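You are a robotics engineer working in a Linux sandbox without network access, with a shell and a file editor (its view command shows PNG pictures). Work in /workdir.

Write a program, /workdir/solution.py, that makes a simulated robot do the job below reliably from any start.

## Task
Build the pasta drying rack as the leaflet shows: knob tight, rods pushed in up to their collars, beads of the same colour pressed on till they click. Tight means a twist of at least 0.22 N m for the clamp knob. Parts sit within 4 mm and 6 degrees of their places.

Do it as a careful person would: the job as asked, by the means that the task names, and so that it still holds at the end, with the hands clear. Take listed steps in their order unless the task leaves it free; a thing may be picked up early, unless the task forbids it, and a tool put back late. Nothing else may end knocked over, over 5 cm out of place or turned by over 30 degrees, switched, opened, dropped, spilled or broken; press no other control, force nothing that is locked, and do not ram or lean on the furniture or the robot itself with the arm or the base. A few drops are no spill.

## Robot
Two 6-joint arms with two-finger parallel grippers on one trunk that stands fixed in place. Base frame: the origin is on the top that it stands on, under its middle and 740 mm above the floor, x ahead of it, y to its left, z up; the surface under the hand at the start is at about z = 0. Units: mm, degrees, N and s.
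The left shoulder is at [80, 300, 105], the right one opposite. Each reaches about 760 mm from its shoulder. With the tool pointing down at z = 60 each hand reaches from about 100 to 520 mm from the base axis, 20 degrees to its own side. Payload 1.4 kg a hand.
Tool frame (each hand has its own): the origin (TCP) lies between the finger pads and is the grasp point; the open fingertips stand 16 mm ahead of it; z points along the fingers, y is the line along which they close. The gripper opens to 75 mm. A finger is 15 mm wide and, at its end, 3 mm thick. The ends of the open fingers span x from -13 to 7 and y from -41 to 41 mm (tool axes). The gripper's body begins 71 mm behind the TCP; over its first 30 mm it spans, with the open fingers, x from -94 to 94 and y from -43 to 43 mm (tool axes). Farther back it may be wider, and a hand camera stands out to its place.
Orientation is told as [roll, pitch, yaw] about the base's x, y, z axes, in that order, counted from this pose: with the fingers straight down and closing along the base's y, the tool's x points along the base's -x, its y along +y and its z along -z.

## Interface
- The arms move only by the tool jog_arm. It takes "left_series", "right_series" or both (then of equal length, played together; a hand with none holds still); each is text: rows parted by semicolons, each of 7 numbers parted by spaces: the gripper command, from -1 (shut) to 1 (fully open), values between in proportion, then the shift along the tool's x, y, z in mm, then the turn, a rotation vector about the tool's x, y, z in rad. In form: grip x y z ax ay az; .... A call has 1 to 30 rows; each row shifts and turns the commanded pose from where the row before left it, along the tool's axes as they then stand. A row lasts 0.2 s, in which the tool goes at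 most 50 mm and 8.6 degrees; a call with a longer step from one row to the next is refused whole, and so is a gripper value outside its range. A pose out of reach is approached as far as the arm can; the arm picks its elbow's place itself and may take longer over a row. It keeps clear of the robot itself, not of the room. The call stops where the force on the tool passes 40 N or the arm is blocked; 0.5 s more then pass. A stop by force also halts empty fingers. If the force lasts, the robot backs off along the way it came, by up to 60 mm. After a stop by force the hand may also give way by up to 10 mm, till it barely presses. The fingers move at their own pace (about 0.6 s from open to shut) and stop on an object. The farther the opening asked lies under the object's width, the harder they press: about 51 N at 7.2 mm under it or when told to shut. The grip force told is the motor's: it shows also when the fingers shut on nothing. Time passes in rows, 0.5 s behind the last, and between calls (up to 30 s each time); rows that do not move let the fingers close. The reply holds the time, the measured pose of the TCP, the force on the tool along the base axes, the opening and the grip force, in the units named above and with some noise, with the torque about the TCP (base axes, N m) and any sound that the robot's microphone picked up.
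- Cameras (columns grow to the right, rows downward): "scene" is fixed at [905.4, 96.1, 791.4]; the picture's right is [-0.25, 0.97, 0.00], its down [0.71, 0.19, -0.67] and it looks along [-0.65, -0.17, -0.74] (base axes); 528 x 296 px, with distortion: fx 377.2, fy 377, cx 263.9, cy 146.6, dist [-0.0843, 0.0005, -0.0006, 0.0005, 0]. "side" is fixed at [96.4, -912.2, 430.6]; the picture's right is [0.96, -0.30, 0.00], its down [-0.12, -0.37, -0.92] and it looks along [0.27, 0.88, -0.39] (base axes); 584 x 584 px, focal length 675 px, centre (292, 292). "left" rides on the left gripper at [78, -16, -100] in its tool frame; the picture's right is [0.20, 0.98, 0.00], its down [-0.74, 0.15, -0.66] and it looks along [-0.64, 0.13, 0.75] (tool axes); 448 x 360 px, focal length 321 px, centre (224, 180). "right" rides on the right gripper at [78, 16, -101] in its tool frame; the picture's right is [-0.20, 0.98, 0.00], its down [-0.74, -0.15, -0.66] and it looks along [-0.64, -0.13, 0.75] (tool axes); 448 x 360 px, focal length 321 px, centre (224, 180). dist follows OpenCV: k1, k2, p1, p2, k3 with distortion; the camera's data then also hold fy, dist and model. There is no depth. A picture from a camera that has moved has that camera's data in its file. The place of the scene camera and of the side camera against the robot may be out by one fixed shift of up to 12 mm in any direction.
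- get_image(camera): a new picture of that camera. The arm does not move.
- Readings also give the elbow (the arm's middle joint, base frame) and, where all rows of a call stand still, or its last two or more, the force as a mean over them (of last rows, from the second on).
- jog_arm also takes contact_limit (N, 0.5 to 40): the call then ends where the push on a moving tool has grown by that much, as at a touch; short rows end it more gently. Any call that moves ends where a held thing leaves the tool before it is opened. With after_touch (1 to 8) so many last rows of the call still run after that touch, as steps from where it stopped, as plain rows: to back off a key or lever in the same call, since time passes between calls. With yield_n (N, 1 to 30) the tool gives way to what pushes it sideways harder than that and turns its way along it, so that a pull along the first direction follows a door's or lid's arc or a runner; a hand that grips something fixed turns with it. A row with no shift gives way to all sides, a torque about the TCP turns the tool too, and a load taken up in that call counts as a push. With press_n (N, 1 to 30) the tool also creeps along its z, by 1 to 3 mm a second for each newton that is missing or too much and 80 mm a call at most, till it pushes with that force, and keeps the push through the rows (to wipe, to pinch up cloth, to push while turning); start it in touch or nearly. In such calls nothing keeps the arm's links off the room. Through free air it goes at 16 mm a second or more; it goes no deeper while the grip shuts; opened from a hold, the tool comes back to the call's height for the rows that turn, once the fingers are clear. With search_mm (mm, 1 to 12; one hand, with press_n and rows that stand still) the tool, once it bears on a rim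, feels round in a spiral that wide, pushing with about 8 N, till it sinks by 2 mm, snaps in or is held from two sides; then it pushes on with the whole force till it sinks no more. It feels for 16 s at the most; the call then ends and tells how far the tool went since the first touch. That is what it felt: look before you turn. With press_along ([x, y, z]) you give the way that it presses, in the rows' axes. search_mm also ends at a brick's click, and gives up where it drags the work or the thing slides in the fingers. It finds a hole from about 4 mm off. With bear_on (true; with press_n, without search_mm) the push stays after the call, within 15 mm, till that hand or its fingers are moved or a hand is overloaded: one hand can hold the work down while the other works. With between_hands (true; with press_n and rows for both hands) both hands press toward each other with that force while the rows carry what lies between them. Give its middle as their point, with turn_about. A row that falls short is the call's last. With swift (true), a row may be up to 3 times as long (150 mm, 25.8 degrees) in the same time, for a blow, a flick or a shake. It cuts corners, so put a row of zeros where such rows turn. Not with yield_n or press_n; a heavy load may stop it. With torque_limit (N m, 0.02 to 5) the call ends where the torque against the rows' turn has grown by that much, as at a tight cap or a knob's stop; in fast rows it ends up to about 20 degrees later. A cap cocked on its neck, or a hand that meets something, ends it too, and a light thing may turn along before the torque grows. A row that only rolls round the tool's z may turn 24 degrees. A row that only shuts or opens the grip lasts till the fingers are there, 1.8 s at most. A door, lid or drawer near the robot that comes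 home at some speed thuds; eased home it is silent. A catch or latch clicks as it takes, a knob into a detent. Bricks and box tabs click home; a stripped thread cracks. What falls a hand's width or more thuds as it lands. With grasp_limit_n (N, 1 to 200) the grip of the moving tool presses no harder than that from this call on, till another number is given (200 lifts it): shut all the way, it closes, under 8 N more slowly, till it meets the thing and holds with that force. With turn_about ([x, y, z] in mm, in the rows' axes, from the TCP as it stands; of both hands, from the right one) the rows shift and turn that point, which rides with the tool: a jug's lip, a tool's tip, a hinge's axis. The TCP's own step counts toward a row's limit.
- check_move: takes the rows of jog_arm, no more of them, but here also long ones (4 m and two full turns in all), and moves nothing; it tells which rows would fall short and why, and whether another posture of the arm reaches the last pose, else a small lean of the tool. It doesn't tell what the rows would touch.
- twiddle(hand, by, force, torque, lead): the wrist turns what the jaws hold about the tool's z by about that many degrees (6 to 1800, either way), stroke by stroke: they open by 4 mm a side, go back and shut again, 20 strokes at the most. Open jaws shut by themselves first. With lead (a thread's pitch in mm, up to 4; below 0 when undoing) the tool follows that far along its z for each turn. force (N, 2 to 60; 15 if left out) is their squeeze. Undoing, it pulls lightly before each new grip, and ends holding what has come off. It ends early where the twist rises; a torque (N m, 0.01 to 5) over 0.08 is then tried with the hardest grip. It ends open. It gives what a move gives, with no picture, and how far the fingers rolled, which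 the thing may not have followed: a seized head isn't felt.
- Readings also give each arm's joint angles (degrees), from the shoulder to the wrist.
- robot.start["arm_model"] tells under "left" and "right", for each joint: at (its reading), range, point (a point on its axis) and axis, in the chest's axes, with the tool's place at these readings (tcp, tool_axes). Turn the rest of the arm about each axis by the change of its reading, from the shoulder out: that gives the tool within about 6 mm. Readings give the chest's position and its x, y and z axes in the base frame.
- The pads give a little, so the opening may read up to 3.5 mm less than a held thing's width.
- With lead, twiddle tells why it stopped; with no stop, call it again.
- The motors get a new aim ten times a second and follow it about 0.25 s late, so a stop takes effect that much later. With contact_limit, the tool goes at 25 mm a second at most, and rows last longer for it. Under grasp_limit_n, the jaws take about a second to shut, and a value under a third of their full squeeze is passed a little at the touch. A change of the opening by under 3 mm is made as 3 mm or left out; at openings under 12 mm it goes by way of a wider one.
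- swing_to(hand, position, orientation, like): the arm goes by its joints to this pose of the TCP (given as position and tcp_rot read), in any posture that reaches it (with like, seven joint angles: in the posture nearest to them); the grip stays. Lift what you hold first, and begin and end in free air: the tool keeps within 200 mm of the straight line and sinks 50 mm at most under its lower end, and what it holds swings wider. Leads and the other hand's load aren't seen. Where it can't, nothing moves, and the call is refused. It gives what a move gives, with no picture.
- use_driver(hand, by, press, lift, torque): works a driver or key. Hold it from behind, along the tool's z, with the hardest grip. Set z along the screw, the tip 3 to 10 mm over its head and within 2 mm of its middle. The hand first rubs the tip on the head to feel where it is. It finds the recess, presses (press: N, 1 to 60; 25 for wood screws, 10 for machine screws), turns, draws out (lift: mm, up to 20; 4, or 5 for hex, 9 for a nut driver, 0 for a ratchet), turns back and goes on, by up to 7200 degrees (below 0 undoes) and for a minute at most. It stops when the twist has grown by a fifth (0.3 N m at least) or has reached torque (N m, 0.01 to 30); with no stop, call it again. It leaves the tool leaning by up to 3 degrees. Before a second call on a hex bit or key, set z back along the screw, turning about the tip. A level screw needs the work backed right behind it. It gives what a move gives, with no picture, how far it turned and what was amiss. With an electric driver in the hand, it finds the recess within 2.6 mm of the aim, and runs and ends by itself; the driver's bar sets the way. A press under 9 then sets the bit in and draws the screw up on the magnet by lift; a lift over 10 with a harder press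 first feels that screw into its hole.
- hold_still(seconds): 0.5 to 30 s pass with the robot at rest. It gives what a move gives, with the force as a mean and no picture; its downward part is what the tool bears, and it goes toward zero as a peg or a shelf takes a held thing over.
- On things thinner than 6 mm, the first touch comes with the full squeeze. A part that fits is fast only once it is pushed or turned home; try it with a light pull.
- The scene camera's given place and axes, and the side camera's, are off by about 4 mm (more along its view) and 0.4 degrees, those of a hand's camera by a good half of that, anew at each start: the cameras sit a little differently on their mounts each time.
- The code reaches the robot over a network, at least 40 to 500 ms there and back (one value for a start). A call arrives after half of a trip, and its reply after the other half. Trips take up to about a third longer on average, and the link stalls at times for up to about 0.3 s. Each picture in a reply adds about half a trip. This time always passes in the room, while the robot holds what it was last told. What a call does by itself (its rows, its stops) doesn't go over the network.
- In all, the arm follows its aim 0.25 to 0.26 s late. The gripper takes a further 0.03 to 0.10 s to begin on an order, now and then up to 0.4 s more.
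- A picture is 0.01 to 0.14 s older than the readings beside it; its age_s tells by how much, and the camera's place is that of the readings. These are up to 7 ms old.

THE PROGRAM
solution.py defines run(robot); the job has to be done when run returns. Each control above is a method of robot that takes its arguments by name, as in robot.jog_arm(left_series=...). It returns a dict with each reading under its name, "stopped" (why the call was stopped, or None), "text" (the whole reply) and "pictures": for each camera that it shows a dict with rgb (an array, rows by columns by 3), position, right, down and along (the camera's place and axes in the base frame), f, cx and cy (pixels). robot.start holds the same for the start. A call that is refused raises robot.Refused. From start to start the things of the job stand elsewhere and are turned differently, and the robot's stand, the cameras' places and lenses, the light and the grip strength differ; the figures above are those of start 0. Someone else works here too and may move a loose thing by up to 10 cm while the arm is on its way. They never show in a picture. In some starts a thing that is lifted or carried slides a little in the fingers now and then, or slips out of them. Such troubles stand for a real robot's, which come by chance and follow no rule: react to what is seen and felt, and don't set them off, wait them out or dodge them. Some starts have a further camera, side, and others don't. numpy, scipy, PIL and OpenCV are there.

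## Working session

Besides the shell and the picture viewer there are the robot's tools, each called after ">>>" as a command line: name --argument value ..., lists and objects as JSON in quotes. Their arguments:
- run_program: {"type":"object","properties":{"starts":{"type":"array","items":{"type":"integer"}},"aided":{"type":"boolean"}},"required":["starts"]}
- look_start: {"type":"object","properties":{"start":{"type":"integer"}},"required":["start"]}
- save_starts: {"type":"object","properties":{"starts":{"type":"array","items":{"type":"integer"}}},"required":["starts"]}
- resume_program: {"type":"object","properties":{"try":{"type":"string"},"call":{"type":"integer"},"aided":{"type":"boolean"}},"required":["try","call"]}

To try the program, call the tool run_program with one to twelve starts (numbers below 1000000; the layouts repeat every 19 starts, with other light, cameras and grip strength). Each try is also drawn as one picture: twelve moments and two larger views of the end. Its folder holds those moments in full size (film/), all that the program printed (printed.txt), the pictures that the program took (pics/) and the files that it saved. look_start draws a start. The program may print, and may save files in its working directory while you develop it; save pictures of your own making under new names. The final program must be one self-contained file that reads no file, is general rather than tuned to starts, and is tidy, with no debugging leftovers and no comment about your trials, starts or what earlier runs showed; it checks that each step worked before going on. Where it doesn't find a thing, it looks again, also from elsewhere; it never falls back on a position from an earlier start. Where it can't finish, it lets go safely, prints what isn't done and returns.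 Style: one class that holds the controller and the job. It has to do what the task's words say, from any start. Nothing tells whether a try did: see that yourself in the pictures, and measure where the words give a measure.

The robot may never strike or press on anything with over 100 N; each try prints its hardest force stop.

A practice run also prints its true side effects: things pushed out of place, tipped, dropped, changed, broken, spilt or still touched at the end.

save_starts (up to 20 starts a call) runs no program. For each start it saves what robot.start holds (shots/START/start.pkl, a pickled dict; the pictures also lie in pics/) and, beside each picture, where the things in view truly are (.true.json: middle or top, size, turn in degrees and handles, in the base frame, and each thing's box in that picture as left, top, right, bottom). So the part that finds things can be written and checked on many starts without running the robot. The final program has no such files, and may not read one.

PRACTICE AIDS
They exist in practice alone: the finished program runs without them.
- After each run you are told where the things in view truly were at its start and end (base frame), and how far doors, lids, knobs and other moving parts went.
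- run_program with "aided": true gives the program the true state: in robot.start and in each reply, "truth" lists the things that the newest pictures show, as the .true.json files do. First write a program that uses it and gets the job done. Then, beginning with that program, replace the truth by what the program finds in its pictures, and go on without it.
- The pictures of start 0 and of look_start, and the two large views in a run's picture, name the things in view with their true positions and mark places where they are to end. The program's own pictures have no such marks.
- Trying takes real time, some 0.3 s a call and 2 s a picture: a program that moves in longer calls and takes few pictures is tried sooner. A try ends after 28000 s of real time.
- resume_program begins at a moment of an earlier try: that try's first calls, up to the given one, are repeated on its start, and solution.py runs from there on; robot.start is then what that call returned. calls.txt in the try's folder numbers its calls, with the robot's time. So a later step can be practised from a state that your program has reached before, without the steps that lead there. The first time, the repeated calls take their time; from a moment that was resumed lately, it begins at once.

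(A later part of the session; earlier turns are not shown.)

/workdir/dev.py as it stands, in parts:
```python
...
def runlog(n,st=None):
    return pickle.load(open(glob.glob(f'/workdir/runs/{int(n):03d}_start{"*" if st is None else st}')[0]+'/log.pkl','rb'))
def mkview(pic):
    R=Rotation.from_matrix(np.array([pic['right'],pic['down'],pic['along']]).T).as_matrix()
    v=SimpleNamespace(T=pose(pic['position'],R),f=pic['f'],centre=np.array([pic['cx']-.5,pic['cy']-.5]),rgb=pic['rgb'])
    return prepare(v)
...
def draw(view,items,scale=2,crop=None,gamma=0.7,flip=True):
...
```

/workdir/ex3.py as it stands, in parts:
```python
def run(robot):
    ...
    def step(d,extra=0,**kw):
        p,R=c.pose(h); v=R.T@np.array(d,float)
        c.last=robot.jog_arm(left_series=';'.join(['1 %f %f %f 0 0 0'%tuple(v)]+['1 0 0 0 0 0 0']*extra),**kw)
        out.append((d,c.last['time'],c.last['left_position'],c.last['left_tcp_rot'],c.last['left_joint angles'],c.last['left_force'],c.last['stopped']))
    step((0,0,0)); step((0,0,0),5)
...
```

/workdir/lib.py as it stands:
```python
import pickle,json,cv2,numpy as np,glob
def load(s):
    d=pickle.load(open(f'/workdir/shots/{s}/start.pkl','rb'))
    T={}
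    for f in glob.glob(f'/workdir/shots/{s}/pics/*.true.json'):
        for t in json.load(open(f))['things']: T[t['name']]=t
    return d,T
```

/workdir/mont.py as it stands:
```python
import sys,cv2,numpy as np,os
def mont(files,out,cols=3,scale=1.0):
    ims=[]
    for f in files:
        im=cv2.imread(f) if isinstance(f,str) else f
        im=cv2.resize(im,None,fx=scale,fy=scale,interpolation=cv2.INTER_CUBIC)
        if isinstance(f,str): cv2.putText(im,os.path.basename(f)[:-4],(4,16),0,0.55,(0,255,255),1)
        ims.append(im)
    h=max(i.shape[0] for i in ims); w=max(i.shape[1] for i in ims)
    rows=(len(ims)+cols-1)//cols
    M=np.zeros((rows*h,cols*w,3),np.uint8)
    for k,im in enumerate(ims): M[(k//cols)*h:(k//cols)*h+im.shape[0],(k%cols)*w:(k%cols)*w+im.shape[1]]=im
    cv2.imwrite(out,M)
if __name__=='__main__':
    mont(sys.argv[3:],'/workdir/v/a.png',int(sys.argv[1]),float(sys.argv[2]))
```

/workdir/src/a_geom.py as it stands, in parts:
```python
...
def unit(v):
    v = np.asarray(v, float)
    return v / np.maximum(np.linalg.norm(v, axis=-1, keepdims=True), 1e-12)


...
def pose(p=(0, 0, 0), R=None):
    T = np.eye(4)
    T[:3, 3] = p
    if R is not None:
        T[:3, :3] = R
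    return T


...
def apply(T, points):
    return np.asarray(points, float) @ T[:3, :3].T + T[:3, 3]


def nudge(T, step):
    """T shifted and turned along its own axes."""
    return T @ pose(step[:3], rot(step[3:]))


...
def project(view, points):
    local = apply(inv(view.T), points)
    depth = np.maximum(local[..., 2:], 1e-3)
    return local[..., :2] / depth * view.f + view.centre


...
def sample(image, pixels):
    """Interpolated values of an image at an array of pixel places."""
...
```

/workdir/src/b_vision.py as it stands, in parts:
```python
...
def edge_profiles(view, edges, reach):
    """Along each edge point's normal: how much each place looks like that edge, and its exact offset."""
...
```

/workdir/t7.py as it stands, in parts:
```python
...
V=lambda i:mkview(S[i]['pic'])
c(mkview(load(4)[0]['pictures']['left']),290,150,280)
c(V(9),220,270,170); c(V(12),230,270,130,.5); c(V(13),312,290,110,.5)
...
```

View /workdir/v/a.png

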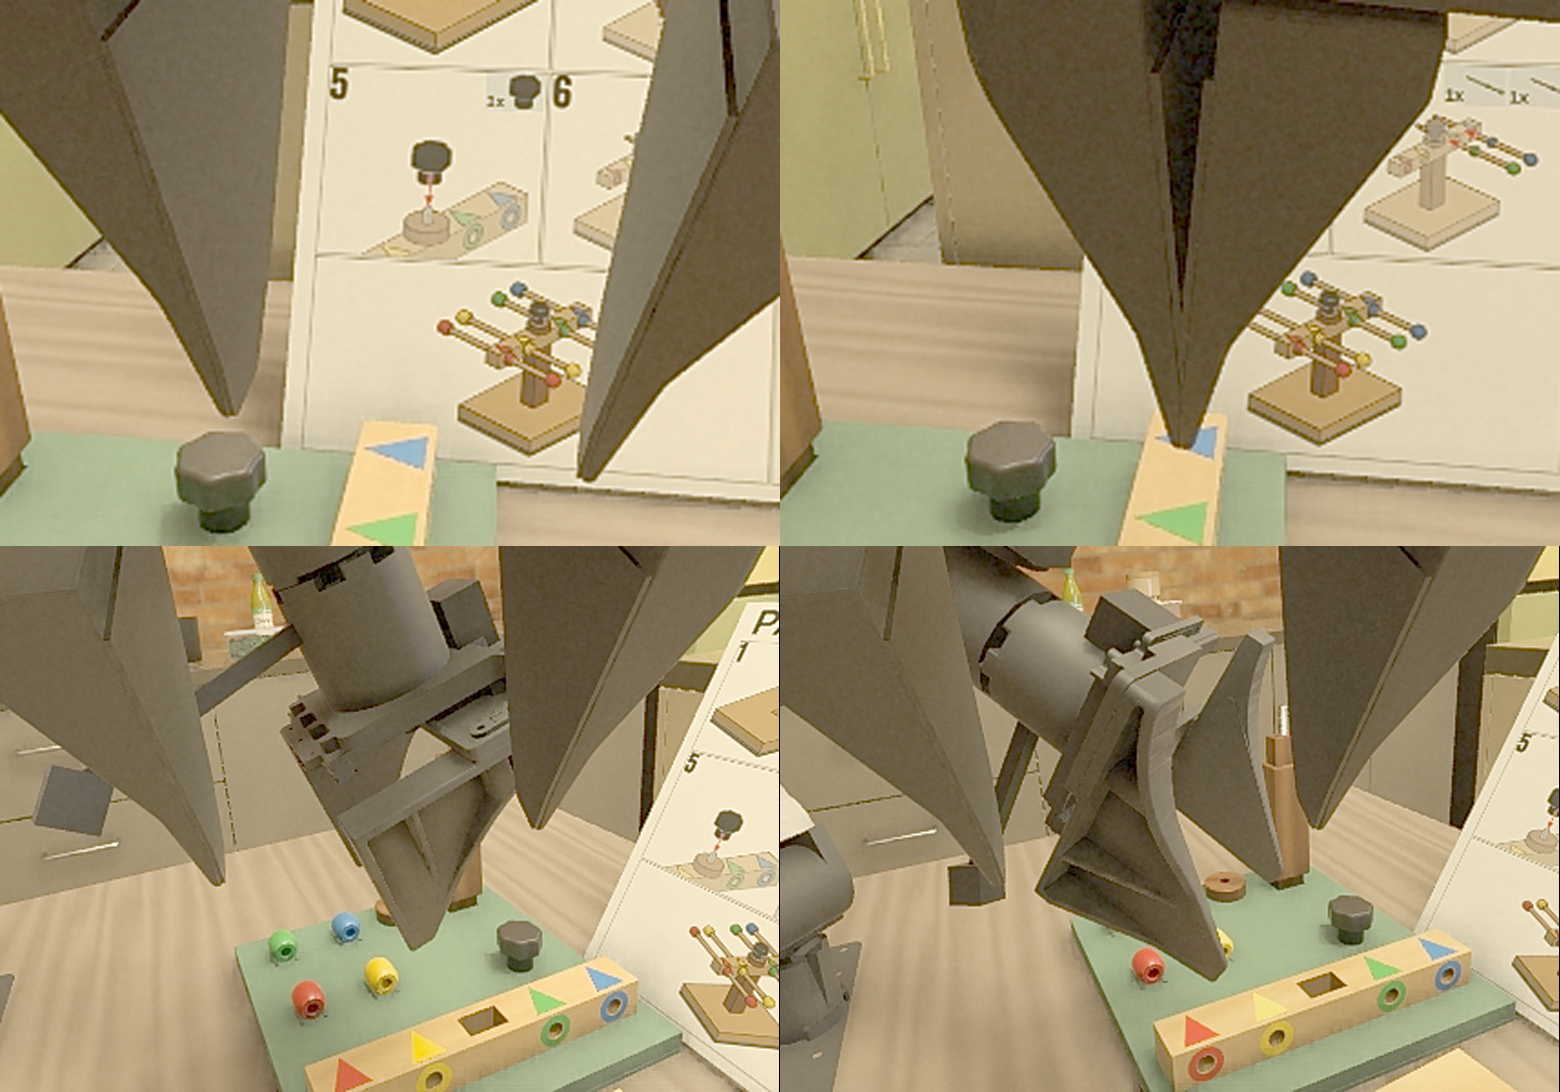

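```bash
cd /workdir && cat > t9.py <<'E'
from dev import *
from lib import load
np.set_printoptions(linewidth=200,suppress=True,precision=2)
def tool(r,h): return pose(r[h+'_position'],Rotation.from_euler('xyz',r[h+'_tcp_rot'],degrees=True).as_matrix()@TOOL_DOWN)
V=[]
for s in range(19):
    d,T=load(s)
    for h in('left','right'):
        v=mkview(d['pictures'][h]); v.T=inv(tool(d,h))@v.T; V.append((v,75.,len(V)))
S=runlog(6)['shots']
for s in S[:11]:
    v=mkview(s['pic']); v.T=inv(tool(s['read'],s['cam']))@v.T; V.append((v,s['read'][s['cam']+'_finger_gap'],24+(s['cam']=='right')))
print([v[1] for v in V[38:]])
def segs(p,gap):
    tn,tt,tz,kx,kt,kz,bx,bt,fx,gx,y0=p; out=[]
    for g in(1,-1):
        y=gap/2
        A=np.array([tn,g*(y+tt),tz]);K=np.array([kx,g*(y+kt),kz]);B=np.array([bx,g*(y+bt),-40]);F=np.array([fx,g*(y+y0),tz]);G=np.array([gx,g*(y+y0),-30]);N=np.array([tn,g*(y+y0),tz])
        out+=[(A,K,-g*Y,8),(K,B,-g*Y,10),(N,A,-Z,1)]
        if gap>55: out+=[(F,G,g*Y,12)]
    return out
def pts(p,gap):
    P=[];Tn=[];I=[]
    for a,b,i,n in segs(p,gap):
        for u in (np.arange(n)+1)/(n+1): P.append(a+u*(b-a));Tn.append(unit(b-a));I.append(i)
    return map(np.array,(P,Tn,I))
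p=np.array([6,2.5,16,8.5,7,-15,10.5,20,-3,-40,0.]); p0=p.copy(); M=np.zeros((38,6))
sc=np.array([2.5]*3+[.004]*3)
for it,reach in enumerate((12,10,6,4,3,3)):
    obs=[]
    for v,gap,k in V:
        P,Tn,I=pts(p,gap); w=SimpleNamespace(**v.__dict__); w.T=nudge(v.T,M[k]); px=project(w,P); t=unit(project(w,P+Tn)-px); n=t[:,::-1]*(1,-1)
        n*=-np.sign(((project(w,P+I)-px)*n).sum(1))[:,None]
        e=SimpleNamespace(pixels=px,normals=n,paints=np.full(len(P),PAINTS.index('dark')))
        worth,pl=edge_profiles(w,e,reach); b=(worth/(1+(pl/reach)**2)).argmax(1); r=np.arange(len(P))
        obs.append((px+pl[r,b][:,None]*n,n,worth[r,b]*(worth[r,b]>.4)))
    def one(p,m,j):
        v,gap,k=V[j]; U,n,wt=obs[j]; P=next(pts(p,gap)); L=apply(inv(nudge(v.T,m)),P); return ((L[:,:2]/L[:,2:]*v.f+v.centre-U)*n).sum(1)*wt
    def f(x): 
        m=x[11:].reshape(-1,6); return np.concatenate([one(x[:11],m[k],j) for j,(v,g,k) in enumerate(V)]+[(m/sc).ravel()*.5,(x[:11]-p0)/np.array([3,2,3,3,3,5,3,5,3,8,.05])*.5])
    from scipy.sparse import lil_matrix
    n=[len(o[0]) for o in obs]; Sp=lil_matrix((sum(n)+38*6+11,11+38*6),dtype=int); a=0
    for j,(v,g,k) in enumerate(V): Sp[a:a+n[j],:11]=1; Sp[a:a+n[j],11+6*k:17+6*k]=1; a+=n[j]
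    for i in range(38*6): Sp[a+i,11+i]=1
    for i in range(11): Sp[a+228+i,i]=1
    x=least_squares(f,np.r_[p,M.ravel()],jac_sparsity=Sp,loss='soft_l1',f_scale=.5,max_nfev=12,x_scale=np.r_[np.ones(11),np.tile(sc,38)]).x
    p=x[:11];M=x[11:].reshape(-1,6); r=f(x)[:sum(n)]; print(p,'med %.2f'%np.median(np.abs(r[r!=0])),(r!=0).mean(),M[:,:3].mean(0),M[:,:3].std(0))
ims=[]
for j in (0,1,9,14,23,30,40,42,45):
    v,gap,k=V[j]; w=SimpleNamespace(**v.__dict__); w.T=nudge(v.T,M[k]); ims.append(draw(w,[(project(w,next(pts(p,gap))),(0,0,255))],1.5,(224,190,330,190),.5))
mont(ims,'v/a.png',3)
for s in(5,7,11): print(s,M[2*s,:3],M[2*s+1,:3])
E
python3 t9.py
```

```text
[74.9, 56.2, 38.2, 19.1, 0.0, 74.9, 56.2, 38.2, 19.1, 0.0, 74.5]
[  7.34  -0.88  13.88   3.64  -0.58   6.74  12.09  17.84  -6.62 -38.1    0.  ] med 0.43 0.3673116793365584 [-0.    0.08 -0.26] [1.24 1.29 2.75]
[  7.15  -0.17  13.77   6.8   -0.47  -1.54   7.77  22.81  -7.36 -38.15  -0.01] med 0.33 0.4429854872149274 [ 0.05 -0.18 -0.46] [1.17 1.43 2.79]
[  7.5   -0.52  12.98   7.38  -0.36  -6.89   5.28  25.93  -8.74 -38.33   0.01] med 0.21 0.41568762957843813 [-0.07  0.05 -0.27] [1.25 2.32 3.26]
[  7.54  -0.63  12.46   7.61  -0.02 -10.96   1.45  31.92  -8.96 -37.99   0.02] med 0.19 0.4001382170006911 [-0.05  0.01 -0.16] [1.27 1.79 2.95]
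[  7.62  -0.73  12.38   7.73   0.13 -10.38   1.3   31.81  -9.09 -38.     0.03] med 0.16 0.38424326192121633 [-0.03  0.02 -0.05] [1.28 1.73 2.89]
[  7.85  -0.79  12.41   7.81  -0.03  -7.22   3.02  27.51  -8.95 -38.03   0.02] med 0.16 0.3818244644091223 [-0.1   0.04 -0.15] [1.27 1.92 2.67]
5 [-1.15 -2.96 -0.52] [-0.32  0.62  4.94]
7 [ 0.02 -1.53  0.31] [-1.31  0.06 -3.62]
11 [-0.45 -2.34 -3.44] [-1.37 -3.53 -1.  ]
```

View /workdir/v/a.png

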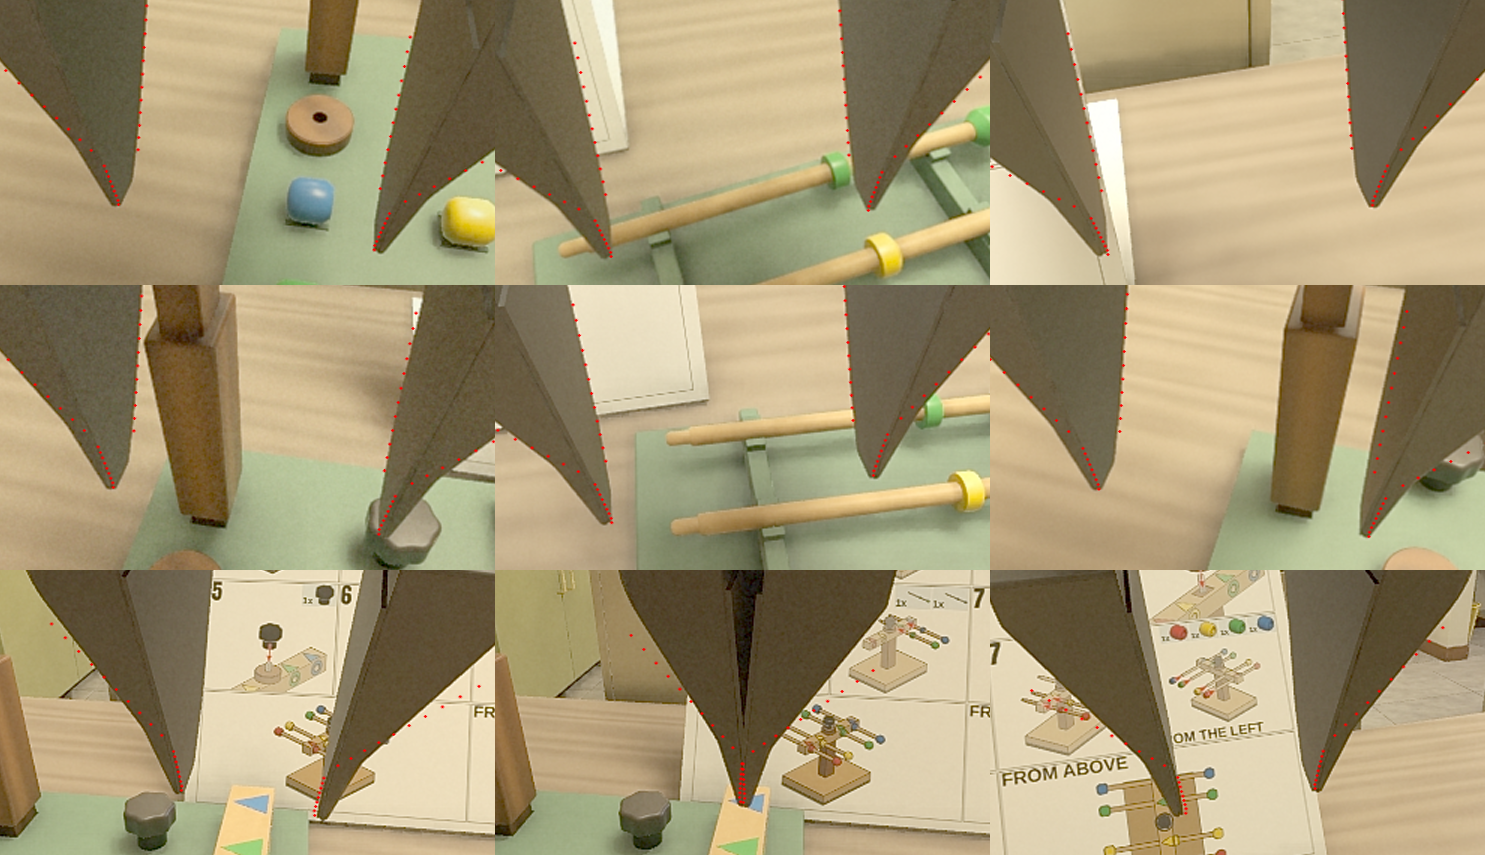

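```bash
cd /workdir && python3 - <<'E'
s=open('t9.py').read()
old=s[s.index("        worth,pl=edge_profiles"):s.index("    def one(")]
new='''        st=np.arange(-reach-1,reach+1.01,.25); L=sample(np.sqrt(v.smooth.mean(2)),px[:,None]+st[:,None]*n[:,None]); G=L[:,6:]-L[:,:-6]
        b=G.argmax(1); r=np.arange(len(P)); obs.append((px+st[3:-3][b][:,None]*n,n,1.*(G[r,b]>1.2)))
'''
s=s.replace(old,new).replace("(12,10,6,4,3,3)","(16,14,10,6,4,3,3)")
open('t9.py','w').write(s)
E
python3 t9.py
```

```text
[74.9, 56.2, 38.2, 19.1, 0.0, 74.9, 56.2, 38.2, 19.1, 0.0, 74.5]
[  6.85   2.51  14.59   7.79   6.88 -13.66   8.08  17.58  -6.72 -39.09   0.06] med 0.28 0.9606081548030407 [-0.18 -0.53 -0.17] [1.41 1.38 2.23]
[  6.29   2.61  15.67   7.52   6.71 -12.84   8.54  17.02  -8.06 -39.97   0.35] med 0.19 0.9754664823773325 [-0.29 -0.25  0.02] [1.48 1.6  2.53]
[  6.4    2.57  15.09   7.46   6.76 -13.16   8.59  16.82  -8.36 -39.75   0.37] med 0.21 0.9661368348306841 [-0.32 -0.09 -0.24] [1.54 1.53 2.52]
[  6.38   2.58  15.18   7.42   6.79 -13.09   8.55  16.87  -8.49 -39.89   0.4 ] med 0.21 0.9640635798203179 [-0.32 -0.12 -0.23] [1.43 1.5  2.52]
[  6.3    2.58  15.09   7.36   6.76 -13.18   8.43  16.87  -8.51 -39.84   0.39] med 0.22 0.9609536973047685 [-0.2  -0.07 -0.27] [1.3  1.44 2.51]
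[  6.32   2.57  15.12   7.35   6.76 -13.14   8.4   16.9   -8.41 -39.83   0.37] med 0.22 0.960262612301313 [-0.18 -0.11 -0.22] [1.33 1.46 2.52]
[  6.33   2.56  15.08   7.34   6.76 -13.14   8.34  16.96  -8.43 -39.83   0.38] med 0.22 0.9588804422944022 [-0.19 -0.1  -0.24] [1.33 1.45 2.51]
5 [-0.8  -1.56 -0.74] [-0.23  0.94  5.37]
7 [-0.28 -0.93  1.01] [-1.12  0.17 -2.97]
11 [-0.26 -2.35 -3.97] [-1.56 -3.31 -0.92]
```

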